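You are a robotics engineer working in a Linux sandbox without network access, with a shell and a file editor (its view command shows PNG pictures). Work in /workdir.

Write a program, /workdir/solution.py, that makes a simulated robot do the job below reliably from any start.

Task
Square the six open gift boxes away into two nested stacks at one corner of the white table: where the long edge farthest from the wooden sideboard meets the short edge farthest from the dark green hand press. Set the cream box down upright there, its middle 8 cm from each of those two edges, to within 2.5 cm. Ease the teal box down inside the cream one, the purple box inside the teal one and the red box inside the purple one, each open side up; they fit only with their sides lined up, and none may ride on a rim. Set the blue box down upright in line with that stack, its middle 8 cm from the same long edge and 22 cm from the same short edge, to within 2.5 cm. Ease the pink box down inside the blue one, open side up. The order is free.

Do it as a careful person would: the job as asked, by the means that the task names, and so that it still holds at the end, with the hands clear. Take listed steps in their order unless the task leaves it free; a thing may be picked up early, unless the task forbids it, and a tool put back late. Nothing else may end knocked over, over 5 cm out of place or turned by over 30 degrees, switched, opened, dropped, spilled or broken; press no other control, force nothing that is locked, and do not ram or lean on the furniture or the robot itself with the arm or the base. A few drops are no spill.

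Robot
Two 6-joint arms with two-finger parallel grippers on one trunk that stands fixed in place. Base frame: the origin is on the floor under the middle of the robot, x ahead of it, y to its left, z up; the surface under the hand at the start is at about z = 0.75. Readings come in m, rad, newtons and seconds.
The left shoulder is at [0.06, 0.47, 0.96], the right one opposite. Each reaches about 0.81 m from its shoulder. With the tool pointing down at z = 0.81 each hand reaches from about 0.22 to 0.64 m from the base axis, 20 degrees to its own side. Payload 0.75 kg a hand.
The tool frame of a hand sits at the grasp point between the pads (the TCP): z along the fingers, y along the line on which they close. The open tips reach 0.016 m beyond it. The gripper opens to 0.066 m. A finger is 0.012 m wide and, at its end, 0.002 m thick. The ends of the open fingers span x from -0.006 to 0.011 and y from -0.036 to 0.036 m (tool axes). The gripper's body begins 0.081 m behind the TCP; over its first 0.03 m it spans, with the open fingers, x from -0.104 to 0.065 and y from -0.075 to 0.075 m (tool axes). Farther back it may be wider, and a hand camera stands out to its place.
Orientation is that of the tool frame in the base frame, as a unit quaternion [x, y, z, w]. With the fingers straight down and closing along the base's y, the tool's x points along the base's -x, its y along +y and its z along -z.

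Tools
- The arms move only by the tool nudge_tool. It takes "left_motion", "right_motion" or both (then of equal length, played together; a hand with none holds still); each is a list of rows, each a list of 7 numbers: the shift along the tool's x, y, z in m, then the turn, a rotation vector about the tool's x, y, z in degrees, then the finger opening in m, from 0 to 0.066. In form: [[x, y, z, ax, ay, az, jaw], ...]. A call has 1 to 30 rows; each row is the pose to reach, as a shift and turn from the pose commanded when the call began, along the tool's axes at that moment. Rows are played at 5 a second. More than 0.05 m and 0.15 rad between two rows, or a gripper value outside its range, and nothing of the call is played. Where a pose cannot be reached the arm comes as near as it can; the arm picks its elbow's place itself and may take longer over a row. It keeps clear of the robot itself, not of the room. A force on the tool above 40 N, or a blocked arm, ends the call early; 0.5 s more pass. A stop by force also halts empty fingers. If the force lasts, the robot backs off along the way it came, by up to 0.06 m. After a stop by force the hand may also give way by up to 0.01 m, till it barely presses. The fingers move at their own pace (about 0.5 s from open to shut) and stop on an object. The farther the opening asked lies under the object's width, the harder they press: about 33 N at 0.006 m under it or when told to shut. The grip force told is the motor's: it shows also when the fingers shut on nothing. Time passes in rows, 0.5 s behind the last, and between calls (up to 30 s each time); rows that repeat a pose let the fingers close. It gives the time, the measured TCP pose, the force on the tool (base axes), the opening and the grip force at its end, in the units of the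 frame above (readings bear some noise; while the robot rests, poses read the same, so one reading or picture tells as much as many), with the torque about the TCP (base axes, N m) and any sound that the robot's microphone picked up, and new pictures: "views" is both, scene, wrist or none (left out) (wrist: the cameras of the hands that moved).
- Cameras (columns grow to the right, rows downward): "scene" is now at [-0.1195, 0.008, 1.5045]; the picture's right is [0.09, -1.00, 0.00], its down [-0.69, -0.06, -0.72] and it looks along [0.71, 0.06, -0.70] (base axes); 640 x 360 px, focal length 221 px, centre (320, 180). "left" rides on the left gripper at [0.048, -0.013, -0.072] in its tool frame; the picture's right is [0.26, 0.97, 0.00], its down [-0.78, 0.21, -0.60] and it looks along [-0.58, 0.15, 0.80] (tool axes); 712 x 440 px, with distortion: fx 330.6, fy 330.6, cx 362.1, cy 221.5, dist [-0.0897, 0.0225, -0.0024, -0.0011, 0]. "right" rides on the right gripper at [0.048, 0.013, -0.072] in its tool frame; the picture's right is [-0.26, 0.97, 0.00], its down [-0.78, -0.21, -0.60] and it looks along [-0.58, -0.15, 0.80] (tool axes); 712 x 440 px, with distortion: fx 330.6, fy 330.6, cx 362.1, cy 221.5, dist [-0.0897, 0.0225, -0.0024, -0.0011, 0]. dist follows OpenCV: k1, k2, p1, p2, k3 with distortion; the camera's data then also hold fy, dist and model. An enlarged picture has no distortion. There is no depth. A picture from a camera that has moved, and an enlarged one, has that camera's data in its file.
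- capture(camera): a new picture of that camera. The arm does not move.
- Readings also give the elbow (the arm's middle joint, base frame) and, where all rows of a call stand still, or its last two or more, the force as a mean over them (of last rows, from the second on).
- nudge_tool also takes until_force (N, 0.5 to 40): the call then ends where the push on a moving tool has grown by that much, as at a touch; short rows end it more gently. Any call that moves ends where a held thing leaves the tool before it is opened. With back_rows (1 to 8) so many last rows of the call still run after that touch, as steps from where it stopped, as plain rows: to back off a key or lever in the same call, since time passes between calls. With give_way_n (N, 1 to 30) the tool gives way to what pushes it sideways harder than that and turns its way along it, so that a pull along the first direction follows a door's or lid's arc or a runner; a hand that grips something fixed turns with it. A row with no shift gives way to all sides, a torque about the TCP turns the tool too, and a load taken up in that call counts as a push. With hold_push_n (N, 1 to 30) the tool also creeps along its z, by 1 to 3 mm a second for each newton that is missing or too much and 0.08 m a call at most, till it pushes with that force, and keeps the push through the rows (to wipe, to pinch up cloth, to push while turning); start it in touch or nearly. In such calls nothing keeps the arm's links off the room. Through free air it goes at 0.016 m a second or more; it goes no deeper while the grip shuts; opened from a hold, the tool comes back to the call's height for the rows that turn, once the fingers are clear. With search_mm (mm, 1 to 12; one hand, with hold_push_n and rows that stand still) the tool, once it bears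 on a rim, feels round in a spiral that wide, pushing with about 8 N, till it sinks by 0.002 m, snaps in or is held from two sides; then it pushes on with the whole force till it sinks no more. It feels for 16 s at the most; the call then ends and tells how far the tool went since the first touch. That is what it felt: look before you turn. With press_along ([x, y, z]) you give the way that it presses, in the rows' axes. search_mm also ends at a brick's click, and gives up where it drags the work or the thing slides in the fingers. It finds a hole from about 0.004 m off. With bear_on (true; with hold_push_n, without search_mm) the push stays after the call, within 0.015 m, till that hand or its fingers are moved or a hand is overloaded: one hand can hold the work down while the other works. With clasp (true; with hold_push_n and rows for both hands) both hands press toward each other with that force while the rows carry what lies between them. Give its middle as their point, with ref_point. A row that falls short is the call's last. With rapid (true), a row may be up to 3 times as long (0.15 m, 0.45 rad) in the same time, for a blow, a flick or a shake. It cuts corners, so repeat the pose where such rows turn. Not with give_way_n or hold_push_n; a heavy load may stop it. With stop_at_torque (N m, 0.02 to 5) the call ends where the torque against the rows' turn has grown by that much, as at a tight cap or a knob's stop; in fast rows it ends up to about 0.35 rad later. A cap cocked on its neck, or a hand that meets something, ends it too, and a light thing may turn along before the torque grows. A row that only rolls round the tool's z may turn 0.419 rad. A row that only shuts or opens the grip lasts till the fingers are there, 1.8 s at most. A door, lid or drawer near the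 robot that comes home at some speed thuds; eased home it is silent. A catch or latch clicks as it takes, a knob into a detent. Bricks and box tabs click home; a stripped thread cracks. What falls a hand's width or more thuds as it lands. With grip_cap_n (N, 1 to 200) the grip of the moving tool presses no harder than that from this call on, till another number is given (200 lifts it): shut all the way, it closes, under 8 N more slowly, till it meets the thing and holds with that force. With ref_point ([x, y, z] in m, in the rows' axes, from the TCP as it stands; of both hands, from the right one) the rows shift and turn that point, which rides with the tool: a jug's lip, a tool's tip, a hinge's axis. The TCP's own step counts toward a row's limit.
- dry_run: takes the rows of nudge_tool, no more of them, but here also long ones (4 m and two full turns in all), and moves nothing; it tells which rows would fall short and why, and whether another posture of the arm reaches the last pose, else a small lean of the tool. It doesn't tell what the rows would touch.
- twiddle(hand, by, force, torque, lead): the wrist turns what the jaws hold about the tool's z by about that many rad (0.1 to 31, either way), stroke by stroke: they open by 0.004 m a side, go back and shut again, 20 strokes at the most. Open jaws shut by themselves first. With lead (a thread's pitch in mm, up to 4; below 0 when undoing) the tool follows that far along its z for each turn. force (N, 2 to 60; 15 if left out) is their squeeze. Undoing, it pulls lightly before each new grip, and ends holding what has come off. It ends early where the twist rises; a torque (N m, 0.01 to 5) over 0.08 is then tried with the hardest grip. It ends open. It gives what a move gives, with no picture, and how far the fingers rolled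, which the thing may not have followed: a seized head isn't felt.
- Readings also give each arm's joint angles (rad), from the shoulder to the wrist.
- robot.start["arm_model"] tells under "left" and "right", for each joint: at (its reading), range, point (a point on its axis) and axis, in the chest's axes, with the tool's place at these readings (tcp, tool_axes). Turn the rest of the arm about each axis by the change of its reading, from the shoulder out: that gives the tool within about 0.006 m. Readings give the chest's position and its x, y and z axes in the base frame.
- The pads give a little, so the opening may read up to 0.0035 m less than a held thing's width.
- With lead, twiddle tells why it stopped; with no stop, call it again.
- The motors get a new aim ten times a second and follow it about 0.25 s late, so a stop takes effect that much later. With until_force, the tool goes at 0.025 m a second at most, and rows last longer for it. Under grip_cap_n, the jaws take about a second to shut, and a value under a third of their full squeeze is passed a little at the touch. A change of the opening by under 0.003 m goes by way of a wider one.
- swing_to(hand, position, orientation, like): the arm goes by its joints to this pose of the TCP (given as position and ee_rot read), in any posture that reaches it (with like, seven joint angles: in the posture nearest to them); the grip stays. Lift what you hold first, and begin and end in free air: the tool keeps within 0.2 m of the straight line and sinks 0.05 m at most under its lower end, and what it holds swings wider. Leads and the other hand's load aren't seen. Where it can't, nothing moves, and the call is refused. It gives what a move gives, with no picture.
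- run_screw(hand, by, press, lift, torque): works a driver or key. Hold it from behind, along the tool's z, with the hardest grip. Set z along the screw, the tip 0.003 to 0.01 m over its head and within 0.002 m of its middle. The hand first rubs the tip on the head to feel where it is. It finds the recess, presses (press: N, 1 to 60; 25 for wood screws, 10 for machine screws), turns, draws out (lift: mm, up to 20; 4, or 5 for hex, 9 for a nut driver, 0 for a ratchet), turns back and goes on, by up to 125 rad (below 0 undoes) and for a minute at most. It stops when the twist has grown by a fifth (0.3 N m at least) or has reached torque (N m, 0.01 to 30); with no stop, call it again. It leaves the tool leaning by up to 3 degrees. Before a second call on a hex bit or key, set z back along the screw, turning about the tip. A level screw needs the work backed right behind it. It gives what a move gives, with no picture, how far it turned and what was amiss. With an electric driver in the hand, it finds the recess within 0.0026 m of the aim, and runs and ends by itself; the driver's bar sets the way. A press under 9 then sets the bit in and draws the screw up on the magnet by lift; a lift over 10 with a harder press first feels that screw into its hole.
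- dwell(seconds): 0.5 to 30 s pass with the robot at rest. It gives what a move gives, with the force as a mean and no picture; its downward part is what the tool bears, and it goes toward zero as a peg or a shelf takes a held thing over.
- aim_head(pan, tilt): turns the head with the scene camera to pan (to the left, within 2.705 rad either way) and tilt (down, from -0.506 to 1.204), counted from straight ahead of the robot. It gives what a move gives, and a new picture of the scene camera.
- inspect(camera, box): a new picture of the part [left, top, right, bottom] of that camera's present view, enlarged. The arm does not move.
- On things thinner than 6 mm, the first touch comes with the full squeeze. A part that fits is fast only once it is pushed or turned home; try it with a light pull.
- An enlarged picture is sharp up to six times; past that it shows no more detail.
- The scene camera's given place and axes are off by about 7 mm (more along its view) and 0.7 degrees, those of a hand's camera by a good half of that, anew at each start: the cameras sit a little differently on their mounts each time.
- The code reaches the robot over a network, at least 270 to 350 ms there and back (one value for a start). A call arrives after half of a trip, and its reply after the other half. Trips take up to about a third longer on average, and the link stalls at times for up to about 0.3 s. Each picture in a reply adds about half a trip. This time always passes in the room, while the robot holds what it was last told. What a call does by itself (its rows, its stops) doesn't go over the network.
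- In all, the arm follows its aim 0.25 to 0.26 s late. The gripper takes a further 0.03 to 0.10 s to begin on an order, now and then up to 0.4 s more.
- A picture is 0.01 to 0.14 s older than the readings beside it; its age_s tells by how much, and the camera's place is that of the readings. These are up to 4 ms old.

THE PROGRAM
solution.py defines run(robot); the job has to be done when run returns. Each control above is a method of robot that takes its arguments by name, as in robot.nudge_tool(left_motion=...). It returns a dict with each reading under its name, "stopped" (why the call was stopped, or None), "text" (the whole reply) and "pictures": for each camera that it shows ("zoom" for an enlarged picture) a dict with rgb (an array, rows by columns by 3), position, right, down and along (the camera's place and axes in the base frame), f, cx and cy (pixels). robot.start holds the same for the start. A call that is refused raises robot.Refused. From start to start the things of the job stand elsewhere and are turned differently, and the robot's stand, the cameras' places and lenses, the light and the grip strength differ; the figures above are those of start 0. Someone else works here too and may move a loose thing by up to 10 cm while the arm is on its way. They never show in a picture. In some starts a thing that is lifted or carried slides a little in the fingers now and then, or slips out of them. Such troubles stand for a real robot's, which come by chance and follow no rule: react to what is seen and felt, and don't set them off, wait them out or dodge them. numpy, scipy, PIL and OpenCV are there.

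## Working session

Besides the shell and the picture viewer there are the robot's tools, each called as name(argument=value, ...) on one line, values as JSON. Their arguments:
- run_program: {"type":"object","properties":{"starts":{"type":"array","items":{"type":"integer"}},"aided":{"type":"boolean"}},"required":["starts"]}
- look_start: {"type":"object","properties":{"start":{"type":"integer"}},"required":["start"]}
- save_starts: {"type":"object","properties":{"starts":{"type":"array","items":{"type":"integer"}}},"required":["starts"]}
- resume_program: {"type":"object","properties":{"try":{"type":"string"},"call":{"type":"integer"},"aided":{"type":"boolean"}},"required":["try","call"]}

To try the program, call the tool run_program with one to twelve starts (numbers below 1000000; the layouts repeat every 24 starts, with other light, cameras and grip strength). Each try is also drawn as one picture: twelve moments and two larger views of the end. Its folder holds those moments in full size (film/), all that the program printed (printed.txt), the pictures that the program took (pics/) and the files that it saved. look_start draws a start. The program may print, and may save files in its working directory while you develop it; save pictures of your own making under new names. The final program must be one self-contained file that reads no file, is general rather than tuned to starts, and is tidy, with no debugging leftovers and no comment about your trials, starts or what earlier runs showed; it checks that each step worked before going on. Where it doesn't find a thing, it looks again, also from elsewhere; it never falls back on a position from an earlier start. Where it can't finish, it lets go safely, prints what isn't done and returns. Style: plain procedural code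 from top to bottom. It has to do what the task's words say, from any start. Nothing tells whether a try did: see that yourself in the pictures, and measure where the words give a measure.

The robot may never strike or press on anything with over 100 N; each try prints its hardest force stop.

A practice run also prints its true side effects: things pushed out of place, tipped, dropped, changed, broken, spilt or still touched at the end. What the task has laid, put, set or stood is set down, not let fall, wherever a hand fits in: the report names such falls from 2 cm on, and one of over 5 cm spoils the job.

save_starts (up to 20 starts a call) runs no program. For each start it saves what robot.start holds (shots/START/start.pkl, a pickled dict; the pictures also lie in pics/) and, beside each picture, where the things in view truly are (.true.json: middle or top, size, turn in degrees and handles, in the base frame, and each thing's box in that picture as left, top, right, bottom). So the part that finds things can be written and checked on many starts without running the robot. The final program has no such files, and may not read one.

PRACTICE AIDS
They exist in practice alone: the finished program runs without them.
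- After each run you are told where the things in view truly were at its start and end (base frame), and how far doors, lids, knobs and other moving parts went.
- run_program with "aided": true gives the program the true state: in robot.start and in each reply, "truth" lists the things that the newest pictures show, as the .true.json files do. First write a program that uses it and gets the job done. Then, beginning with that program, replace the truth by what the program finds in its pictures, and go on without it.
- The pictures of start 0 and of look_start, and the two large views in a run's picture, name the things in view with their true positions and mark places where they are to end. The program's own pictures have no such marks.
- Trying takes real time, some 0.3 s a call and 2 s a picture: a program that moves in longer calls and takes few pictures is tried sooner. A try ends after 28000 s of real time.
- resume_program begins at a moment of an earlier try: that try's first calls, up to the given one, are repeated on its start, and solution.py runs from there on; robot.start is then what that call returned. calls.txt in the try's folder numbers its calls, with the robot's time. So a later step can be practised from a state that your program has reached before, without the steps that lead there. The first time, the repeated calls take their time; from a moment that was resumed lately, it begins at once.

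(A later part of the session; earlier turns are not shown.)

run_program(starts=[9,11,12,13,14,15,16,17,18,19], aided=true)

```text
start 9: the program ran to its end; ended at 538 s after 244 calls; force stops 0; side effects: none; picture: runs/013_start9/film.png
truly, at the start (base frame, m): large gift box middle [0.347, 0.127, 0.771], turned -9.0 degrees; table front strip top [0.41, -0.65, 0.75], turned -90.0 degrees; wide gift box middle [0.498, 0.255, 0.773], turned -180.0 degrees; spare box top [0.347, 0.127, 0.754], turned -9.0 degrees; tall gift box middle [0.531, 0.087, 0.778], turned 168.0 degrees; stock box top [0.498, 0.255, 0.754], turned -180.0 degrees; small gift box middle [0.331, -0.083, 0.768], turned -155.0 degrees; stock box top [0.531, 0.087, 0.754], turned 168.0 degrees; medium gift box middle [0.656, 0.272, 0.773], turned 48.0 degrees; small gift box middle [0.469, -0.059, 0.768], turned -109.0 degrees; stock box top [0.656, 0.272, 0.754], turned 48.0 degrees; resin pendant middle [0.613, -0.026, 0.752], turned -110.0 degrees; resin pendant middle [0.613, -0.095, 0.752], turned -60.0 degrees; resin pendant middle [0.623, -0.061, 0.752], turned -85.0 degrees; metal bangle middle [0.625, -0.19, 0.753], turned -90.0 degrees; uv lamp start key middle [0.73, 0.07, 0.829], slid to -0.0 (shut 0.0, open 0.002)
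truly, at the end (base frame, m): large gift box middle [0.358, 0.248, 0.771], turned -1.0 degrees; table front strip top [0.41, -0.65, 0.75], turned -90.0 degrees; wide gift box middle [0.36, 0.25, 0.777], turned 179.0 degrees; spare box top [0.358, 0.248, 0.754], turned -1.0 degrees; tall gift box middle [0.361, 0.248, 0.786], turned 179.0 degrees; stock box top [0.36, 0.25, 0.758], turned 179.0 degrees; small gift box middle [0.361, 0.247, 0.78], turned 179.0 degrees; stock box top [0.361, 0.248, 0.762], turned 179.0 degrees; medium gift box middle [0.649, 0.279, 0.773], turned 45.0 degrees; small gift box middle [0.469, -0.059, 0.768], turned -109.0 degrees; stock box top [0.649, 0.279, 0.754], turned 45.0 degrees; uv lamp tray middle [0.738, 0.11, 0.768], slid to 0.0 (shut 0.0, open 0.095); uv resin lamp middle [0.76, 0.11, 0.79], turned -90.0 degrees; uv lamp start key middle [0.73, 0.07, 0.829], slid to -0.0 (shut 0.0, open 0.002); uv resin lamp plug middle [0.89, 0.283, 0.825], turned 0.0 degrees; resin pendant middle [0.613, -0.026, 0.752], turned -110.0 degrees
truly, parts that move: uv lamp start key slides from 0 (shut) to 2 (open) mm: -0 at the start, -0 to -0 on the way, -0 at the end; uv lamp tray slides from 0 (shut) to 95 (open) mm: 0 at the start, 0 to 0 on the way, 0 at the end
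0.6  1.6 -0.5  0.8  1.4] mount [-3.8 -2.8  5.2] {-1: 8, 1: 7}
#212   sight blue 1.00:118 err [ -5.2 -12.1  -2.3  -0.3   3.4   1.9] miss [-33.   26.1  88.4   0.2  -0.   -0.8]
#213   sight blue 0.92:93 err [ -6.5 -12.1  -2.8  -0.3   3.4   1.8] miss [-15.5  13.1  45.5  -0.3   0.1   0.2]
#214   sight blue 0.85:82 err [ -7.3 -12.4  -2.6  -0.3   3.1   1.7] miss [-7.7  7.1 22.3  0.2 -0.5 -0.6]
#215   sight blue 0.83:58 err [ -7.5 -13.   -2.4  -0.7   2.8   1.7] miss [-0.  -1.8 -1.4 -0.7 -0.5  0.1]
#216   grip blue 0.80:41 w 2.2 change [ 0.4 -0.2 -0.2 -0.7  0.3 -0. ] depth 13.9 wall -1.6
#217   grip blue 0.82:40 w 2.2 change [0.  0.1 0.2 0.  0.  0.1] depth 13.7 wall -1.6
#218   grip blue 0.84:37 w 2.2 change [ 0.3 -0.5 -0.9  0.1  0.2 -0.1] depth 14.6 wall -1.8
SETBACK the blue box or the one below it is not seen where it should be
#231 survey t=494 corner [276.5 322.1] {'teal': 'cream', 'purple': 'teal', 'red': 'purple'} errL [ -1.6 -11.7  -5.6  -0.1   3.5   2.1] errR [-8.  -0.9 -2.4  0.3 -3.   1.5]
      red [357.6 239.8 760.5] -1.5 tilt 0.0 0.68:62/0.24:71/0.16:51/0.85:55
      pink [460.1 -66.6 750. ] -19.6 tilt 0.0 0.82:142/0.80:142/0.86:136/0.00:0
      purple [356.7 239.7 757. ] -1.3 tilt 0.0 0.83:98/0.79:105/0.57:97/0.86:93
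      teal [355.3 240.3 753.5] -1.1 tilt 0.0 0.88:57/0.75:55/0.75:52/0.91:57
      blue [642.  266.5 750. ] 44.6 tilt 0.0 0.82:142/0.97:36/0.70:142/0.00:0
      cream [353.3 238.8 750. ] -1.1 tilt 0.0 0.69:125/0.83:96/0.81:115/0.66:125
#231 SHIFT blue -> [353.4 101. ] left cost 1.7 lean 24 q [ 0.3  0.8  1.2  0.3  0.7 -0.6] [ 1.1  0.6  1.6 -0.5  0.8  1.4] mount [-3.8 -2.8  5.2] {-1: 9, 1: 8}
#232   sight blue 0.99:117 err [ -5.1 -12.2  -2.6  -0.2   3.3   1.9] miss [-31.9  26.3  87.1   0.3   0.3  -0.7]
#233   sight blue 0.92:89 err [ -6.7 -11.8  -3.5  -0.2   3.6   1.8] miss [-14.3  14.7  45.2   0.   -0.2   0. ]
#234   sight blue 0.88:85 err [ -7.6 -12.8  -2.3  -0.4   3.2   1.7] miss [-8.3  9.  23.  -0.2 -0.3  0.2]
#235   sight blue 0.79:62 err [ -7.5 -12.5  -2.6  -0.6   2.8   1.8] miss [-1.7  0.2 -0.7 -0.3 -0.3  0.1]
#236   grip blue 0.81:43 w 2.2 change [ 0.5 -0.4 -0.1 -0.3  0.3 -0.1] depth 13.2 wall -1.6
#237   grip blue 0.77:44 w 2.2 change [-0.   0.1  0.2  0.1 -0.   0.1] depth 13.0 wall -1.6
#238   grip blue 0.85:39 w 2.2 change [ 0.3 -0.6 -0.8 -0.   0.2 -0. ] depth 13.8 wall -1.8
SETBACK the blue box or the one below it is not seen where it should be
.
.
.
.
.
.
.
.
.
.
.
.
.
.
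.
.
.
.
.
.
.
.
.
.
.
.
.
.
.
.
calls 245 pics 169 cpu 58

start 11: the program ran to its end; ended at 429 s after 226 calls; force stops 0; side effects: none; picture: runs/013_start11/film.png
truly, at the start (base frame, m): large gift box middle [0.336, 0.176, 0.771], turned -74.0 degrees; table front strip top [0.41, -0.65, 0.75], turned -90.0 degrees; wide gift box middle [0.526, 0.26, 0.773], turned 106.0 degrees; spare box top [0.336, 0.176, 0.754], turned -74.0 degrees; tall gift box middle [0.498, 0.131, 0.778], turned 5.0 degrees; stock box top [0.526, 0.26, 0.754], turned 106.0 degrees; small gift box middle [0.35, -0.046, 0.768], turned -123.0 degrees; stock box top [0.498, 0.131, 0.754], turned 5.0 degrees; medium gift box middle [0.699, 0.282, 0.773], turned 37.0 degrees; small gift box middle [0.487, -0.025, 0.768], turned -105.0 degrees; stock box top [0.699, 0.282, 0.754], turned 37.0 degrees; uv lamp start key middle [0.73, 0.07, 0.829], slid to -0.0 (shut 0.0, open 0.002); uv lamp tray middle [0.738, 0.11, 0.768], slid to 0.0 (shut 0.0, open 0.095); uv resin lamp middle [0.76, 0.11, 0.79], turned -90.0 degrees; resin pendant middle [0.613, -0.026, 0.752], turned -110.0 degrees; resin pendant middle [0.613, -0.095, 0.752], turned -60.0 degrees
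truly, at the end (base frame, m): large gift box middle [0.358, 0.253, 0.771], turned -89.0 degrees; table front strip top [0.41, -0.65, 0.75], turned -90.0 degrees; wide gift box middle [0.359, 0.253, 0.777], turned 91.0 degrees; spare box top [0.358, 0.253, 0.754], turned -89.0 degrees; tall gift box middle [0.361, 0.254, 0.786], turned 1.0 degrees; stock box top [0.359, 0.253, 0.758], turned 91.0 degrees; small gift box middle [0.362, 0.253, 0.78], turned -89.0 degrees; stock box top [0.361, 0.254, 0.762], turned 1.0 degrees; medium gift box middle [0.359, 0.11, 0.773], turned 0.0 degrees; small gift box middle [0.359, 0.109, 0.772], turned -90.0 degrees; stock box top [0.359, 0.11, 0.754], turned 0.0 degrees; stray pony bead middle [0.585, -0.25, 0.752], turned -90.0 degrees; finger ring middle [0.633, -0.31, 0.76], turned -90.0 degrees; white triangle scoop middle [0.6, -0.477, 0.77], turned 116.0 degrees; finger ring middle [0.634, -0.341, 0.76], turned -50.0 degrees; ring dish middle [0.635, -0.325, 0.762], turned -90.0 degrees
truly, parts that move: uv lamp start key slides from 0 (shut) to 2 (open) mm: -0 at the start, -0 to -0 on the way, -0 at the end; uv lamp tray slides from 0 (shut) to 95 (open) mm: 0 at the start, 0 to 0 on the way, 0 at the end
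-0.4  0. ]
#195   sight pink 0.64:78 err [-13.5   3.3  -1.8  -1.2  -0.7  -1.1] miss [ 0.5  0.   2.  -0.4 -0.6  0.3]
#196   sight pink 0.62:78 err [-13.7   2.7  -0.6  -1.4  -0.9  -1.3] miss [ 0.1 -0.4 -0.2 -0.2 -0.2  0.2]
#197   grip pink 0.67:93 w 53.7 change [-0.4 -0.3  0.   0.2  0.2  0.1] depth 20.5 wall -37.7
#198   grip pink 0.85:89 w 53.7 change [-0.  -0.2 -0.   0.1  0.1  0. ] depth 20.5 wall -37.7
#199   grip pink 0.81:86 w 53.7 change [-0.  -0.1  0.   0.   0.1  0. ] depth 20.5 wall -37.6
#201   watch pink 0.93:57/0.94:83 rel xy [-1.1  0.2] over rim [25.9 26.3 25.8 25.4] yaw -0.3 host 0.93:68/0.94:81[345.7 115.9] TRUE [-1.  1.] z 26 yaw 0 tilt 0 err [-14.7   1.6  -1.2  -1.1  -0.6  -1.4]
#204   watch pink 0.98:57/0.89:79 rel xy [-0.2  0.1] over rim [10.5 11.2 11.2 10.6] yaw 0.1 host 0.93:68/0.93:74[345.7 115.7] TRUE [0. 1.] z 11 yaw 0 tilt 0 err [-14.6   2.   -2.3  -1.3  -0.4  -1.2]
#207   watch pink 0.95:59/0.70:77 rel xy [-1.1  0.1] over rim [4.9 5.1 4.2 4. ] yaw 0.0 host 0.92:66/0.94:70[345.8 115.7] TRUE [-1.  1.] z 4 yaw 0 tilt 0 err [-14.6   1.4  -1.2  -0.9  -0.4  -1.1]
#210   watch pink 0.93:74/0.79:76 rel xy [ 0.  -0.1] over rim [-4.5 -4.8 -4.2 -3.9] yaw -0.0 host 0.94:85/0.92:85[345.7 115.6] TRUE [0. 1.] z -5 yaw 0 tilt 0 err [-14.4   1.3  -0.9  -1.6  -0.6  -1.2]
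#213   watch pink 0.84:51/0.74:61 rel xy [ 2.4 -1.1] over rim [-21.  -21.6 -21.4 -20.8] yaw 0.1 host 0.95:93/0.94:78[345.6 115.8] TRUE [ 2. -1.] z -21 yaw 0 tilt 1 err [-14.3   2.2  -1.4  -1.5  -0.5  -1.2]
#216   watch pink 0.78:23/0.91:22 rel xy [-0.1 -0.2] over rim [-42.4 -42.6 -42.8 -42.6] yaw -0.2 host 0.93:85/0.78:93[345.9 115.5] TRUE [ 0. -1.] z -43 yaw 0 tilt 0 err [-13.6   2.5  -0.2  -1.2  -0.6  -1. ]
#226 survey t=425 corner [263.5 334.8] {'teal': 'cream', 'purple': 'teal', 'red': 'purple', 'pink': 'blue'} errL [-13.1   2.5  -4.1  -0.   -2.2  -1. ] errR [-7.  11.  -0.6 -2.6 -2.4 -2.1]
      red [348.2 258.7 760.5] 1.4 tilt 0.0 0.56:77/0.41:66/0.57:61/0.74:77/0.61:44
      pink [345.9 115.4 753.5] 0.4 tilt 0.0 0.60:89/0.49:80/0.76:72/0.93:60/0.82:84
      purple [346.8 258.  757. ] 1.1 tilt 0.0 0.66:103/0.65:113/0.66:105/0.99:103/0.98:56
      teal [344.7 256.8 753.5] 1.3 tilt 0.0 0.93:43/0.82:50/0.78:50/1.00:43/1.00:32
      blue [345.8 115.8 750. ] 0.6 tilt 0.0 0.80:142/0.87:121/0.85:142/1.00:89/0.96:140
      cream [342.7 257.  750. ] 1.4 tilt 0.0 0.77:121/0.91:76/0.73:97/0.72:121/0.68:90
.
.
.
.
.
.
.
.
.
.
.
.
.
.
.
.
.
.
.
.
.
.
.
.
.
.
.
.
.
.
calls 227 pics 161 cpu 53

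start 12: the program ran to its end; ended at 38 s after 16 calls; force stops 0; side effects: none; picture: runs/013_start12/film.png
truly, at the start (base frame, m): large gift box middle [0.272, 0.035, 0.771], turned 93.0 degrees; table front strip top [0.36, -0.7, 0.75], turned -90.0 degrees; wide gift box middle [0.453, 0.232, 0.773], turned -95.0 degrees; spare box top [0.272, 0.035, 0.754], turned 93.0 degrees; tall gift box middle [0.482, 0.077, 0.778], turned -132.0 degrees; stock box top [0.453, 0.232, 0.754], turned -95.0 degrees; small gift box middle [0.285, -0.195, 0.768], turned -143.0 degrees; stock box top [0.482, 0.077, 0.754], turned -132.0 degrees; medium gift box middle [0.605, 0.221, 0.773], turned -16.0 degrees; small gift box middle [0.46, -0.102, 0.768], turned 137.0 degrees; stock box top [0.605, 0.221, 0.754], turned -16.0 degrees; resin pendant middle [0.563, -0.076, 0.752], turned -110.0 degrees; resin pendant middle [0.563, -0.145, 0.752], turned -60.0 degrees; resin pendant middle [0.573, -0.111, 0.752], turned -85.0 degrees; metal bangle middle [0.575, -0.24, 0.753], turned -90.0 degrees; uv lamp start key middle [0.68, 0.02, 0.829], slid to -0.0 (shut 0.0, open 0.002)
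truly, at the end (base frame, m): large gift box middle [0.336, -0.041, 0.771], turned 97.0 degrees; table front strip top [0.36, -0.7, 0.75], turned -90.0 degrees; wide gift box middle [0.453, 0.232, 0.773], turned -95.0 degrees; spare box top [0.336, -0.041, 0.754], turned 97.0 degrees; tall gift box middle [0.482, 0.077, 0.778], turned -132.0 degrees; stock box top [0.453, 0.232, 0.754], turned -95.0 degrees; small gift box middle [0.285, -0.195, 0.768], turned -143.0 degrees; stock box top [0.482, 0.077, 0.754], turned -132.0 degrees; medium gift box middle [0.605, 0.221, 0.773], turned -16.0 degrees; small gift box middle [0.46, -0.102, 0.768], turned 137.0 degrees; stock box top [0.605, 0.221, 0.754], turned -16.0 degrees; stray pony bead middle [0.535, -0.3, 0.752], turned -90.0 degrees; metal bangle middle [0.575, -0.24, 0.753], turned -90.0 degrees; finger ring middle [0.583, -0.36, 0.76], turned -90.0 degrees; ring dish middle [0.585, -0.375, 0.762], turned -90.0 degrees; finger ring middle [0.584, -0.391, 0.76], turned -50.0 degrees
truly, parts that move: uv lamp start key slides from 0 (shut) to 2 (open) mm: -0 at the start, -0 to -0 on the way, -0 at the end
#8 survey t=5 corner [237.8 272.7] {} errL [  9.1 -10.3   1.   -1.4  -1.8  -4.6] errR [-0.8 -4.7 -3.4 -0.4  2.1 -3.9]
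      red [ 287.  -199.3  750. ] 36.4 tilt 0.0 0.96:142/0.73:114/0.00:0
      pink [ 462.1 -108.5  750. ] -43.9 tilt 0.0 0.84:142/0.75:142/0.96:142
      purple [485.7  68.8 750. ] -42.1 tilt 0.0 0.89:142/0.61:132/0.69:137
      teal [458.5 222.8 750. ] -5.2 tilt 0.0 0.94:142/0.83:142/0.93:131
      blue [609.5 211.1 750. ] -17.1 tilt 0.0 0.80:142/0.67:63/0.94:129
      cream [276.4  28.7 750. ] 2.2 tilt 0.0 0.81:140/0.68:82/0.80:74
#8 SHIFT cream -> [316.7 191.6] left cost 0.0 lean 0 q [ 1.2  0.6  1.5 -0.   1.  -0.3] [ 0.9  0.3  2.1 -0.   0.7 -0.6] mount [ 2.5 -2.9 -3.2] {-1: 2, 1: 2}
#9   sight cream 0.82:131 err [ 2.5 -5.7 -1.4 -1.4  1.1 -4.6] miss [-5.8  4.7 91.1  0.1  2.9 -0. ]
SETBACK the cream box is not where it was
#16 survey t=35 corner [237.8 272.7] {} errL [10.9 -9.9  3.1 -1.1 -1.7 -4.6] errR [ 1.3 -3.6 -2.8 -0.5  2.2 -4.1]
      red [ 286.9 -199.4  750. ] 36.4 tilt 0.0 0.96:142/0.60:111/0.00:0
      pink [ 462.  -108.4  750. ] -43.9 tilt 0.0 0.82:142/0.70:142/0.96:142
      purple [485.7  68.8 750. ] -42.1 tilt 0.0 0.91:142/0.62:132/0.73:137
      teal [458.5 222.8 750. ] -5.3 tilt 0.0 0.96:142/0.82:142/0.91:131
      blue [609.4 211.1 750. ] -17.2 tilt 0.0 0.81:142/0.67:67/0.94:129
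missing
.
.
.
.
.
.
.
.
.
.
.
.
.
.
.
.
.
.
.
.
.
.
.
.
.
.
.
.
.
.
calls 17 pics 14 cpu 10

start 13: the program ran to its end; ended at 391 s after 180 calls; force stops 0; side effects: none; picture: runs/013_start13/film.png
truly, at the start (base frame, m): large gift box middle [0.354, -0.093, 0.771], turned -8.0 degrees; table front strip top [0.41, -0.75, 0.75], turned -90.0 degrees; wide gift box middle [0.492, 0.126, 0.773], turned -91.0 degrees; spare box top [0.354, -0.093, 0.754], turned -8.0 degrees; tall gift box middle [0.525, -0.007, 0.778], turned 1.0 degrees; stock box top [0.492, 0.126, 0.754], turned -91.0 degrees; small gift box middle [0.374, -0.233, 0.768], turned 63.0 degrees; medium gift box middle [0.616, 0.12, 0.773], turned -163.0 degrees; small gift box middle [0.509, -0.165, 0.768], turned 47.0 degrees; stock box top [0.616, 0.12, 0.754], turned -163.0 degrees; resin pendant middle [0.613, -0.126, 0.752], turned -110.0 degrees; resin pendant middle [0.613, -0.195, 0.752], turned -60.0 degrees; resin pendant middle [0.623, -0.161, 0.752], turned -85.0 degrees; metal bangle middle [0.625, -0.29, 0.753], turned -90.0 degrees; uv lamp start key middle [0.73, -0.03, 0.829], slid to -0.0 (shut 0.0, open 0.002)
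truly, at the end (base frame, m): large gift box middle [0.36, 0.144, 0.771], turned 1.0 degrees; table front strip top [0.41, -0.75, 0.75], turned -90.0 degrees; wide gift box middle [0.36, 0.145, 0.777], turned -90.0 degrees; spare box top [0.36, 0.144, 0.754], turned 1.0 degrees; tall gift box middle [0.516, -0.003, 0.778], turned 3.0 degrees; stock box top [0.36, 0.145, 0.758], turned -90.0 degrees; small gift box middle [0.374, -0.233, 0.768], turned 63.0 degrees; medium gift box middle [0.616, 0.12, 0.773], turned -163.0 degrees; small gift box middle [0.509, -0.165, 0.768], turned 47.0 degrees; resin pendant middle [0.613, -0.126, 0.752], turned -110.0 degrees; resin pendant middle [0.623, -0.161, 0.752], turned -85.0 degrees; resin pendant middle [0.613, -0.195, 0.752], turned -60.0 degrees; uv lamp start key middle [0.73, -0.03, 0.829], slid to -0.0 (shut 0.0, open 0.002); uv lamp tray middle [0.738, 0.01, 0.768], slid to 0.0 (shut 0.0, open 0.095); uv resin lamp middle [0.76, 0.01, 0.79], turned -90.0 degrees; stray pony bead middle [0.705, -0.215, 0.752], turned -90.0 degrees
truly, parts that move: uv lamp start key slides from 0 (shut) to 2 (open) mm: -0 at the start, -0 to -0 on the way, -0 at the end; uv lamp tray slides from 0 (shut) to 95 (open) mm: 0 at the start, 0 to 0 on the way, 0 at the end
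 -0.4] miss [-0.6 12.1 21.7 -0.1 -0.1  0.2]
#145   sight purple 0.76:63 err [-7.7 -4.4 -2.   1.4  1.5 -0.4] miss [ 0.1  1.  -0.1 -0.  -0.3  0. ]
#146   grip purple 0.80:35 w 2.2 change [ 0.1 -0.3  0.4 -0.2 -0.2  0. ] depth 11.6 wall -1.4
#147   grip purple 0.78:36 w 2.2 change [ 0.6 -1.7  2.1  2.7  0.4 -0.4] depth 9.7 wall -1.9
#148   grip purple 0.97:39 w 2.2 change [-0.2  0.2  0.4 -0.3 -0.2 -0.1] depth 9.3 wall -1.7
#150   watch purple 0.92:83/0.87:120 rel xy [ 4.5 -5.9] over rim [29.4 25.5 26.3 30.2] yaw 0.0 host 0.75:63/0.88:51[356.4 142. ] TRUE [ 4. -4.] z 26 yaw 0 tilt 3 err [-4.6 -5.7 -2.4 -1.1  1.9 -0.6]
SETBACK the purple box or the one below it is not seen where it should be
#164 survey t=347 corner [276. 224.] {'teal': 'cream'} errL [-2.8 -6.5 -4.8  1.2  2.4  0.4] errR [-1.5  0.3 -0.5  2.8  1.9 -0.1]
      red [ 370.9 -234.6  750. ] -26.4 tilt 0.0 0.87:142/0.73:142/0.00:0/0.00:0
      pink [ 504.4 -166.9  750. ] -43.1 tilt 0.0 0.87:142/0.68:122/0.99:114/0.00:0
      purple [512.6  -6.  750. ] 3.3 tilt 0.0 0.65:142/0.75:142/0.90:142/1.00:66
      blue [610.1 115.7 750. ] 16.7 tilt 0.0 0.72:142/0.75:136/0.80:122/0.00:0
      cream [356.2 140.7 750. ] 0.8 tilt 0.0 0.73:143/0.75:126/0.82:127/0.91:143
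      teal [356.3 141.9 753.5] 0.6 tilt 0.0 0.68:118/0.73:113/0.78:104/0.86:118
#164 SHIFT purple -> teal left cost 6.3 lean 32 q [ 0.7  0.9  1.1  0.5  0.8 -1.1] [ 0.7  0.3  2.2  1.   0.5 -1.7] mount [-4.8 -1.2  0.7] {-1: 9, 1: 5}
#165   sight purple 0.85:118 err [-5.5 -5.6 -3.2  1.5  1.6 -0.3] miss [-6.5 49.6 81.   0.5 -0.8 -0.9]
#166   sight purple 0.84:94 err [-6.6 -4.8 -2.4  1.5  1.9 -0.3] miss [-2.9 26.8 43.2 -0.1  0.2 -0.3]
#167   sight purple 0.74:84 err [-7.1 -4.5 -1.9  1.4  1.7 -0.3] miss [-1.1 13.3 21.6  0.2 -0.2  0. ]
#168   sight purple 0.75:63 err [-7.3 -3.9 -2.   1.5  1.5 -0.4] miss [-0.8  1.  -0.2 -0.1  0.1  0.1]
#169   grip purple 0.80:35 w 2.2 change [ 0.2 -0.6  0.2 -0.4  0.  -0.1] depth 11.8 wall -1.5
#170   grip purple 0.85:34 w 2.2 change [ 0.2 -0.5 -0.7  0.2 -0.  -0.1] depth 12.5 wall -1.6
#171   grip purple 0.88:32 w 2.2 change [ 0.  -0.4 -0.2 -0.4 -0.  -0.1] depth 12.6 wall -1.7
#173   watch purple 0.94:81/0.88:118 rel xy [ 2.4 -2. ] over rim [26.8 26.6 27.5 27.7] yaw 0.2 host 0.67:54/0.88:52[356.4 141.8] TRUE [ 2. -2.] z 27 yaw 1 tilt 1 err [-4.9 -6.1 -2.5  0.6  2.  -0.6]
SETBACK the purple box or the one below it is not seen where it should be
.
.
.
.
.
.
.
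.
.
.
.
.
.
.
.
.
.
.
.
.
.
.
.
.
.
.
.
.
.
.
calls 181 pics 124 cpu 52

start 14: the program ran to its end; ended at 436 s after 215 calls; force stops 0; side effects: none; picture: runs/013_start14/film.png
truly, at the start (base frame, m): large gift box middle [0.318, -0.017, 0.771], turned -154.0 degrees; table front strip top [0.36, -0.7, 0.75], turned -90.0 degrees; wide gift box middle [0.461, 0.182, 0.773], turned -92.0 degrees; spare box top [0.318, -0.017, 0.754], turned -154.0 degrees; tall gift box middle [0.46, 0.06, 0.778], turned -90.0 degrees; stock box top [0.461, 0.182, 0.754], turned -92.0 degrees; small gift box middle [0.374, -0.195, 0.768], turned -33.0 degrees; stock box top [0.46, 0.06, 0.754], turned -90.0 degrees; medium gift box middle [0.601, 0.233, 0.773], turned -108.0 degrees; small gift box middle [0.461, -0.065, 0.768], turned 45.0 degrees; stock box top [0.601, 0.233, 0.754], turned -108.0 degrees; resin pendant middle [0.563, -0.145, 0.752], turned -60.0 degrees; resin pendant middle [0.563, -0.076, 0.752], turned -110.0 degrees; resin pendant middle [0.573, -0.111, 0.752], turned -85.0 degrees; metal bangle middle [0.575, -0.24, 0.753], turned -90.0 degrees; uv lamp start key middle [0.68, 0.02, 0.829], slid to -0.0 (shut 0.0, open 0.002)
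truly, at the end (base frame, m): large gift box middle [0.307, 0.199, 0.771], turned 180.0 degrees; table front strip top [0.36, -0.7, 0.75], turned -90.0 degrees; wide gift box middle [0.309, 0.198, 0.777], turned -90.0 degrees; spare box top [0.307, 0.199, 0.754], turned 180.0 degrees; tall gift box middle [0.465, 0.067, 0.778], turned -86.0 degrees; stock box top [0.309, 0.198, 0.758], turned -90.0 degrees; small gift box middle [0.374, -0.195, 0.768], turned -33.0 degrees; stock box top [0.465, 0.067, 0.754], turned -86.0 degrees; medium gift box middle [0.601, 0.233, 0.773], turned -108.0 degrees; small gift box middle [0.461, -0.065, 0.768], turned 45.0 degrees; resin pendant middle [0.563, -0.076, 0.752], turned -110.0 degrees; uv lamp start key middle [0.68, 0.02, 0.829], slid to -0.0 (shut 0.0, open 0.002); uv lamp tray middle [0.688, 0.06, 0.768], slid to 0.0 (shut 0.0, open 0.095); uv resin lamp middle [0.71, 0.06, 0.79], turned -90.0 degrees; resin pendant middle [0.573, -0.111, 0.752], turned -85.0 degrees; resin pendant middle [0.563, -0.145, 0.752], turned -60.0 degrees
truly, parts that move: uv lamp start key slides from 0 (shut) to 2 (open) mm: -0 at the start, -0 to -0 on the way, -0 at the end; uv lamp tray slides from 0 (shut) to 95 (open) mm: 0 at the start, 0 to 0 on the way, 0 at the end
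[27.4 27.8 25.8 25.4] yaw -0.4 host 0.90:30/1.00:34[308.6 202.9] TRUE [1. 1.] z 26 yaw 0 tilt 1 err [-0.1  2.  -0.6  2.  -2.7 -2.4]
#181   watch purple 0.76:80/0.87:94 rel xy [-0.   1.1] over rim [11.8 12.  11.5 11.3] yaw -0.4 host 0.95:19/1.00:19[308.6 202.8] TRUE [0. 2.] z 11 yaw 0 tilt 0 err [ 0.1  2.2 -0.9  2.  -3.1 -2.6]
SETBACK the purple box or the one below it is not seen where it should be
#195 survey t=389 corner [232. 284.] {'teal': 'cream'} errL [-4.5  6.6 -1.   3.   0.5 -0.8] errR [ 3.8 10.2 -0.9  1.4 -0.1  0.5]
      red [ 377.5 -186.5  750. ] -32.2 tilt 0.0 0.89:142/0.81:142/1.00:50/0.00:0
      pink [463.  -56.9 750. ] -44.3 tilt 0.0 0.85:142/0.77:111/0.92:142/0.00:0
      purple [465.6  73.  750. ] 4.0 tilt 0.0 0.70:142/0.82:142/0.76:136/0.87:31
      teal [309.8 203.  753.5] 0.4 tilt 0.0 0.90:102/0.81:75/0.81:77/0.88:99
      blue [600.9 240.2 750. ] -17.9 tilt 0.0 0.70:142/0.89:61/0.83:139/0.00:0
      cream [307.1 203.9 750. ] 0.5 tilt 0.0 0.77:142/0.70:57/0.84:61/0.97:140
#195 SHIFT purple -> teal left cost 0.3 lean 8 q [ 0.8  0.7  1.3 -0.1  1.  -2.2] [ 0.8  0.2  2.2 -0.2  0.6 -2.2] mount [ 7.6 -1.  -5.8] {-1: 9, 1: 2}
#196   sight purple 1.00:118 err [ 0.9  4.7 -1.7  1.8 -1.9 -1.4] miss [-7.9 -4.1 91.9 -1.1 -2.4 -0.7]
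#197   sight purple 0.93:105 err [ 0.8  4.5 -1.7  1.8 -1.7 -1.6] miss [-7.2 -2.  49.4 -0.4 -0.2 -0.5]
#198   sight purple 0.83:98 err [ 1.4  4.6 -0.8  1.6 -1.7 -1.7] miss [-3.4 -1.2 26.5 -0.2 -0.2  0.2]
#199   sight purple 0.83:98 err [ 1.3  4.8 -1.   1.7 -1.6 -1.7] miss [-3.7 -0.9 24.4 -0.1 -0.1  0.2]
#200   sight purple 0.64:90 err [ 0.6  4.4 -1.5  1.8 -1.4 -1.9] miss [-0.3 -0.1 -0.4  0.1  0.3 -0.4]
#201   grip purple 0.70:71 w 2.1 change [ 0.1  0.5 -1.2 -0.2 -0.2 -0. ] depth 15.0 wall -0.8
#202   grip purple 0.85:73 w 2.1 change [-0.1 -0.6  1.   0.4 -0.5  0.2] depth 14.0 wall -1.3
#203   grip purple 0.73:70 w 2.1 change [-0.1 -0.2  0.2  0.1 -0.7  0.1] depth 13.8 wall -1.4
#205   watch purple 0.72:86/0.91:130 rel xy [ 3.9 -2.5] over rim [30.1 30.4 28.3 28. ] yaw -0.2 host 0.97:30/0.97:36[308.6 202.9] TRUE [ 3. -1.] z 28 yaw 0 tilt 1 err [ 0.3  2.3 -0.8  2.2 -3.3 -2.4]
#208   watch purple 0.74:80/0.85:100 rel xy [ 0.7 -0.9] over rim [11.8 11.7 11.  11.1] yaw -0.3 host 0.95:20/1.00:18[308.6 202.9] TRUE [0. 0.] z 11 yaw 0 tilt 0 err [-0.5  2.1 -1.4  2.2 -3.6 -2.6]
SETBACK the purple box or the one below it is not seen where it should be
.
.
.
.
.
.
.
.
.
.
.
.
.
.
.
.
.
.
.
.
.
.
.
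.
.
.
.
.
.
.
calls 216 pics 148 cpu 53

start 15: the program ran to its end; ended at 370 s after 177 calls; force stops 0; side effects: none; picture: runs/013_start15/film.png
truly, at the start (base frame, m): large gift box middle [0.334, 0.087, 0.771], turned -180.0 degrees; table front strip top [0.41, -0.7, 0.75], turned -90.0 degrees; wide gift box middle [0.488, 0.226, 0.773], turned 81.0 degrees; spare box top [0.334, 0.087, 0.754], turned -180.0 degrees; tall gift box middle [0.497, 0.064, 0.778], turned -86.0 degrees; stock box top [0.488, 0.226, 0.754], turned 81.0 degrees; small gift box middle [0.32, -0.091, 0.768], turned 126.0 degrees; medium gift box middle [0.628, 0.14, 0.773], turned 91.0 degrees; small gift box middle [0.475, -0.052, 0.768], turned -111.0 degrees; stock box top [0.628, 0.14, 0.754], turned 91.0 degrees
truly, at the end (base frame, m): large gift box middle [0.36, 0.195, 0.771], turned -180.0 degrees; table front strip top [0.41, -0.7, 0.75], turned -90.0 degrees; wide gift box middle [0.495, 0.226, 0.773], turned 85.0 degrees; spare box top [0.36, 0.195, 0.754], turned -180.0 degrees; tall gift box middle [0.497, 0.064, 0.778], turned -86.0 degrees; stock box top [0.495, 0.226, 0.754], turned 85.0 degrees; small gift box middle [0.32, -0.091, 0.768], turned 126.0 degrees; stock box top [0.497, 0.064, 0.754], turned -86.0 degrees; medium gift box middle [0.628, 0.14, 0.773], turned 91.0 degrees; small gift box middle [0.475, -0.052, 0.768], turned -111.0 degrees; stock box top [0.628, 0.14, 0.754], turned 91.0 degrees; uv lamp tray middle [0.738, 0.06, 0.768], slid to 0.0 (shut 0.0, open 0.095); uv lamp start key middle [0.73, 0.02, 0.829], slid to -0.0 (shut 0.0, open 0.002); resin pendant middle [0.613, -0.076, 0.752], turned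 -110.0 degrees; uv resin lamp middle [0.76, 0.06, 0.79], turned -90.0 degrees; stray pony bead middle [0.585, -0.3, 0.752], turned -90.0 degrees
truly, parts that move: uv lamp start key slides from 0 (shut) to 2 (open) mm: -0 at the start, -0 to -0 on the way, -0 at the end; uv lamp tray slides from 0 (shut) to 95 (open) mm: 0 at the start, 0 to 0 on the way, 0 at the end
6.1 26.6] yaw -1.1 host 0.75:104/0.62:64[366.1 192.7] TRUE [1. 0.] z 27 yaw 0 tilt 1 err [ 5.7 -0.8 -1.  -0.3  0.7 -0.6]
#143   watch teal 1.00:21/0.82:89 rel xy [-0.6 -0.2] over rim [10.  10.5 10.8 10.4] yaw -0.2 host 0.72:75/0.60:53[366.4 192.8] TRUE [0. 0.] z 10 yaw 1 tilt 1 err [ 5.9 -0.4 -1.7 -0.4  0.6 -0.9]
SETBACK the teal box or the one below it is not seen where it should be
#156 survey t=323 corner [286. 274.] {} errL [ 7.6 -7.   0.9 -0.8 -0.4 -0.7] errR [ 5.8  2.2 -0.4 -0.9 -0.9 -1.9]
      red [326.8 -90.3 750. ] 36.5 tilt 0.0 0.96:142/0.85:142/0.99:92
      pink [481.2 -51.5 750. ] -20.9 tilt 0.0 0.87:142/0.60:112/0.84:137
      purple [502.5  63.1 750. ] 4.5 tilt 0.0 0.75:142/0.82:142/0.66:127
      teal [499.8 224.1 750. ] -5.8 tilt 0.0 0.75:127/0.79:130/0.62:129
      blue [632.8 138.6 750. ] 1.1 tilt 0.0 0.79:135/0.77:86/0.67:122
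      cream [366.7 192.8 750. ] 0.4 tilt 0.0 0.78:174/0.71:174/0.62:107
#156 SHIFT teal -> cream left cost 0.0 lean 0 q [ 0.6  0.6  1.6 -0.   0.9 -1.1] [ 0.8  0.4  2.  -0.   0.8 -0.7] mount [ 3.2  3.9 -1.7] {-1: 8, 1: 7}
#157   sight teal 0.97:124 err [ 5.3 -2.5 -0.5 -0.6  0.8 -0.4] miss [-2.1  4.6 91.2  0.   1.1  0.5]
#158   sight teal 0.85:101 err [ 4.9 -1.7 -0.5 -0.6  0.8 -0.2] miss [ 1.2  0.4 46.6 -0.1 -0.1  0.2]
#159   sight teal 0.80:98 err [ 5.7 -1.9  0.4 -0.3  0.9 -0.1] miss [ 2.2 -0.  24.7  0.3 -0.1  0.3]
#160   sight teal 0.82:103 err [ 5.7 -1.7 -0.6 -0.2  1.  -0.1] miss [-1.6  0.1 20.8  0.   0.1  0.1]
#161   sight teal 0.78:103 err [ 5.7 -1.7  0.  -0.   1.1 -0.1] miss [ 1.2  1.   1.6 -0.  -0.1  0.1]
#162   sight teal 0.75:89 err [ 5.8 -1.8  0.6 -0.2  1.  -0.2] miss [ 0.4  1.  -0.4 -0.  -0.3 -0.1]
#163   grip teal 0.86:69 w 1.9 change [-0.1 -0.2 -0.4  0.2 -0.6  0.1] depth 12.2 wall -1.4
#164   grip teal 0.86:70 w 1.9 change [ 0.1 -0.1 -0.7 -0.3  0.6  0.1] depth 13.0 wall -1.6
#165   grip teal 0.82:72 w 1.9 change [ 0.  -0.1  0.1 -0.   0.3  0.1] depth 12.9 wall -1.6
#167   watch teal 0.94:33/0.80:93 rel xy [-1.5  0.5] over rim [25.1 24.9 24.7 24.8] yaw -0.9 host 0.73:100/0.63:65[366.  192.7] TRUE [-1.  1.] z 25 yaw 0 tilt 1 err [ 5.8 -1.  -0.7 -0.6  0.7 -0.7]
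#170   watch teal 0.92:26/0.82:89 rel xy [-0.9 -0.4] over rim [11.1 11.5 11.5 11.2] yaw -0.2 host 0.69:81/0.51:55[366.2 192.8] TRUE [0. 0.] z 11 yaw 1 tilt 1 err [ 5.6 -0.4 -1.7 -0.6  0.7 -0.9]
SETBACK the teal box or the one below it is not seen where it should be
.
.
.
.
.
.
.
.
.
.
.
.
.
.
.
.
.
.
.
.
.
.
.
.
.
.
.
.
.
.
calls 178 pics 120 cpu 49

start 16: the program ran to its end; ended at 458 s after 227 calls; force stops 0; side effects: none; picture: runs/013_start16/film.png
truly, at the start (base frame, m): large gift box middle [0.31, 0.02, 0.771], turned -90.0 degrees; table front strip top [0.36, -0.7, 0.75], turned -90.0 degrees; wide gift box middle [0.441, 0.23, 0.773], turned 178.0 degrees; spare box top [0.31, 0.02, 0.754], turned -90.0 degrees; tall gift box middle [0.425, 0.086, 0.778], turned -90.0 degrees; stock box top [0.441, 0.23, 0.754], turned 178.0 degrees; small gift box middle [0.275, -0.173, 0.768], turned -77.0 degrees; stock box top [0.425, 0.086, 0.754], turned -90.0 degrees; medium gift box middle [0.568, 0.13, 0.773], turned -156.0 degrees; small gift box middle [0.44, -0.105, 0.768], turned -143.0 degrees; stock box top [0.568, 0.13, 0.754], turned -156.0 degrees; resin pendant middle [0.563, -0.076, 0.752], turned -110.0 degrees; resin pendant middle [0.563, -0.145, 0.752], turned -60.0 degrees; resin pendant middle [0.573, -0.111, 0.752], turned -85.0 degrees; metal bangle middle [0.575, -0.24, 0.753], turned -90.0 degrees
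truly, at the end (base frame, m): large gift box middle [0.313, 0.198, 0.771], turned -90.0 degrees; table front strip top [0.36, -0.7, 0.75], turned -90.0 degrees; wide gift box middle [0.312, 0.197, 0.777], turned 180.0 degrees; spare box top [0.313, 0.198, 0.754], turned -90.0 degrees; tall gift box middle [0.312, 0.197, 0.786], turned -90.0 degrees; stock box top [0.312, 0.197, 0.758], turned 180.0 degrees; small gift box middle [0.312, 0.197, 0.78], turned -90.0 degrees; stock box top [0.312, 0.197, 0.762], turned -90.0 degrees; medium gift box middle [0.309, 0.057, 0.773], turned -180.0 degrees; small gift box middle [0.308, 0.057, 0.772], turned -180.0 degrees; stock box top [0.309, 0.057, 0.754], turned -180.0 degrees; stray pony bead middle [0.535, -0.3, 0.752], turned -90.0 degrees; finger ring middle [0.583, -0.36, 0.76], turned -90.0 degrees; metal bangle middle [0.575, -0.24, 0.753], turned -90.0 degrees; ring dish middle [0.585, -0.375, 0.762], turned -90.0 degrees; finger ring middle [0.584, -0.391, 0.76], turned -50.0 degrees
truly, parts that move: uv lamp tray slides from 0 (shut) to 95 (open) mm: 0 at the start, 0 to 0 on the way, 0 at the end; uv lamp start key slides from 0 (shut) to 2 (open) mm: -0 at the start, -0 to -0 on the way, -0 at the end
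s [ 9.2 -7.8 57.9  0.4 -1.  -0.4]
#196   sight pink 0.91:76 err [-15.2  -5.1  -3.3  -3.    0.6   2.6] miss [ 2.7 -4.6 30.4 -0.1  0.  -0.1]
#197   sight pink 0.66:65 err [-15.5  -4.9  -3.1  -2.9   0.5   2.8] miss [ 0.2 -1.2  1.2  0.  -0.  -0.1]
#198   grip pink 0.64:78 w 54.4 change [-0.5  0.1 -0.8  0.   0.1  0.1] depth 18.3 wall -36.9
#199   grip pink 0.71:77 w 54.4 change [-0.1 -0.  -0.  -0.2 -0.   0.1] depth 18.3 wall -37.0
#200   grip pink 0.73:74 w 54.4 change [-0.   0.  -0.1 -0.1 -0.1 -0. ] depth 18.4 wall -37.0
#202   watch pink 0.98:82/0.82:67 rel xy [ 9.5 -5.5] over rim [23.  21.2 19.9 21.7] yaw -0.4 host 0.99:82/0.70:27[298.8  56.6] TRUE [ 8. -5.] z 22 yaw -1 tilt 2 err [-6.6 -8.9 -6.6 -4.  -0.5  2.1]
#205   watch pink 0.97:69/0.76:49 rel xy [-2.1  0.5] over rim [9.4 8.8 9.  9.6] yaw 0.4 host 1.00:69/1.00:15[298.9  56.2] TRUE [-3.  0.] z 11 yaw 0 tilt 1 err [-7.9 -9.4 -9.5 -4.4 -0.6  2.4]
#208   watch pink 0.97:59/0.76:49 rel xy [-0.   1.2] over rim [4.5 4.7 4.5 4.4] yaw 0.1 host 1.00:61/1.00:7[299.   56.3] TRUE [-1.  1.] z 7 yaw 0 tilt 1 err [-7.4 -8.2 -7.2 -4.2 -0.8  2.2]
#211   watch pink 0.99:79/0.74:47 rel xy [ 0.3 -0.7] over rim [-3.2 -3.  -3.2 -3.4] yaw 0.0 host 0.98:103/0.50:20[298.7  56.4] TRUE [-1. -1.] z -1 yaw 0 tilt 1 err [-7.4 -8.1 -7.3 -4.2 -0.8  2.2]
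#214   watch pink 1.00:58/0.74:46 rel xy [-0.3 -0.1] over rim [-22.  -22.4 -22.4 -22. ] yaw 0.2 host 0.99:101/0.63:35[297.8  55.6] TRUE [-2.  0.] z -21 yaw 0 tilt 1 err [-8.2 -7.9 -6.8 -4.3 -1.1  2.4]
#217   watch pink 0.98:49/0.00:3 rel xy [-0.3  0.2] over rim [-43.1 -43.3 -43.2 -43. ] yaw -0.2 host 1.00:92/0.96:24[298.   55.7] TRUE [-2.  0.] z -43 yaw 0 tilt 1 err [-8.  -8.4 -6.7 -4.3 -1.   2.3]
#227 survey t=453 corner [219.9 276.5] {'teal': 'cream', 'purple': 'teal', 'red': 'purple', 'pink': 'blue'} errL [ -4.  -12.1  -7.7  -1.2   0.   -0.5] errR [-12.8  -1.3  -5.8  -4.    1.5   2.1]
      red [303.1 194.8 760.5] -0.8 tilt 0.0 0.92:77/0.64:53/0.58:72/1.00:77/1.00:47
      pink [297.3  55.4 753.5] -0.4 tilt 0.0 0.81:104/0.74:58/0.64:87/0.92:61/0.88:104
      purple [302.2 193.9 757. ] -0.4 tilt 0.0 0.98:102/0.89:75/0.81:116/0.98:102/0.98:61
      teal [301.5 193.7 753.5] -0.7 tilt 0.0 0.88:57/0.69:32/0.74:74/0.75:57/0.97:32
      blue [297.9  55.7 750. ] -0.2 tilt 0.0 0.90:142/0.45:75/0.88:142/0.99:89/0.99:142
      cream [303.3 194.6 750. ] -0.7 tilt 0.0 0.77:145/0.96:75/0.75:110/0.87:145/0.79:92
.
.
.
.
.
.
.
.
.
.
.
.
.
.
.
.
.
.
.
.
.
.
.
.
.
.
.
.
.
.
calls 228 pics 161 cpu 53

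start 17: the program ran to its end; ended at 710 s after 359 calls; force stops 0; side effects: none; picture: runs/013_start17/film.png
truly, at the start (base frame, m): large gift box middle [0.276, 0.186, 0.771], turned 97.0 degrees; wide gift box middle [0.45, 0.25, 0.773], turned -90.0 degrees; spare box top [0.276, 0.186, 0.754], turned 97.0 degrees; tall gift box middle [0.469, 0.108, 0.778], turned 52.0 degrees; stock box top [0.45, 0.25, 0.754], turned -90.0 degrees; small gift box middle [0.309, -0.037, 0.768], turned -140.0 degrees; stock box top [0.469, 0.108, 0.754], turned 52.0 degrees; medium gift box middle [0.56, 0.269, 0.773], turned -89.0 degrees; small gift box middle [0.45, -0.02, 0.768], turned -90.0 degrees; stock box top [0.56, 0.269, 0.754], turned -89.0 degrees; resin pendant middle [0.563, -0.026, 0.752], turned -110.0 degrees; resin pendant middle [0.563, -0.095, 0.752], turned -60.0 degrees; resin pendant middle [0.573, -0.061, 0.752], turned -85.0 degrees; metal bangle middle [0.575, -0.19, 0.753], turned -90.0 degrees; uv lamp start key middle [0.68, 0.07, 0.829], slid to -0.0 (shut 0.0, open 0.002); ring dish middle [0.585, -0.325, 0.762], turned -90.0 degrees
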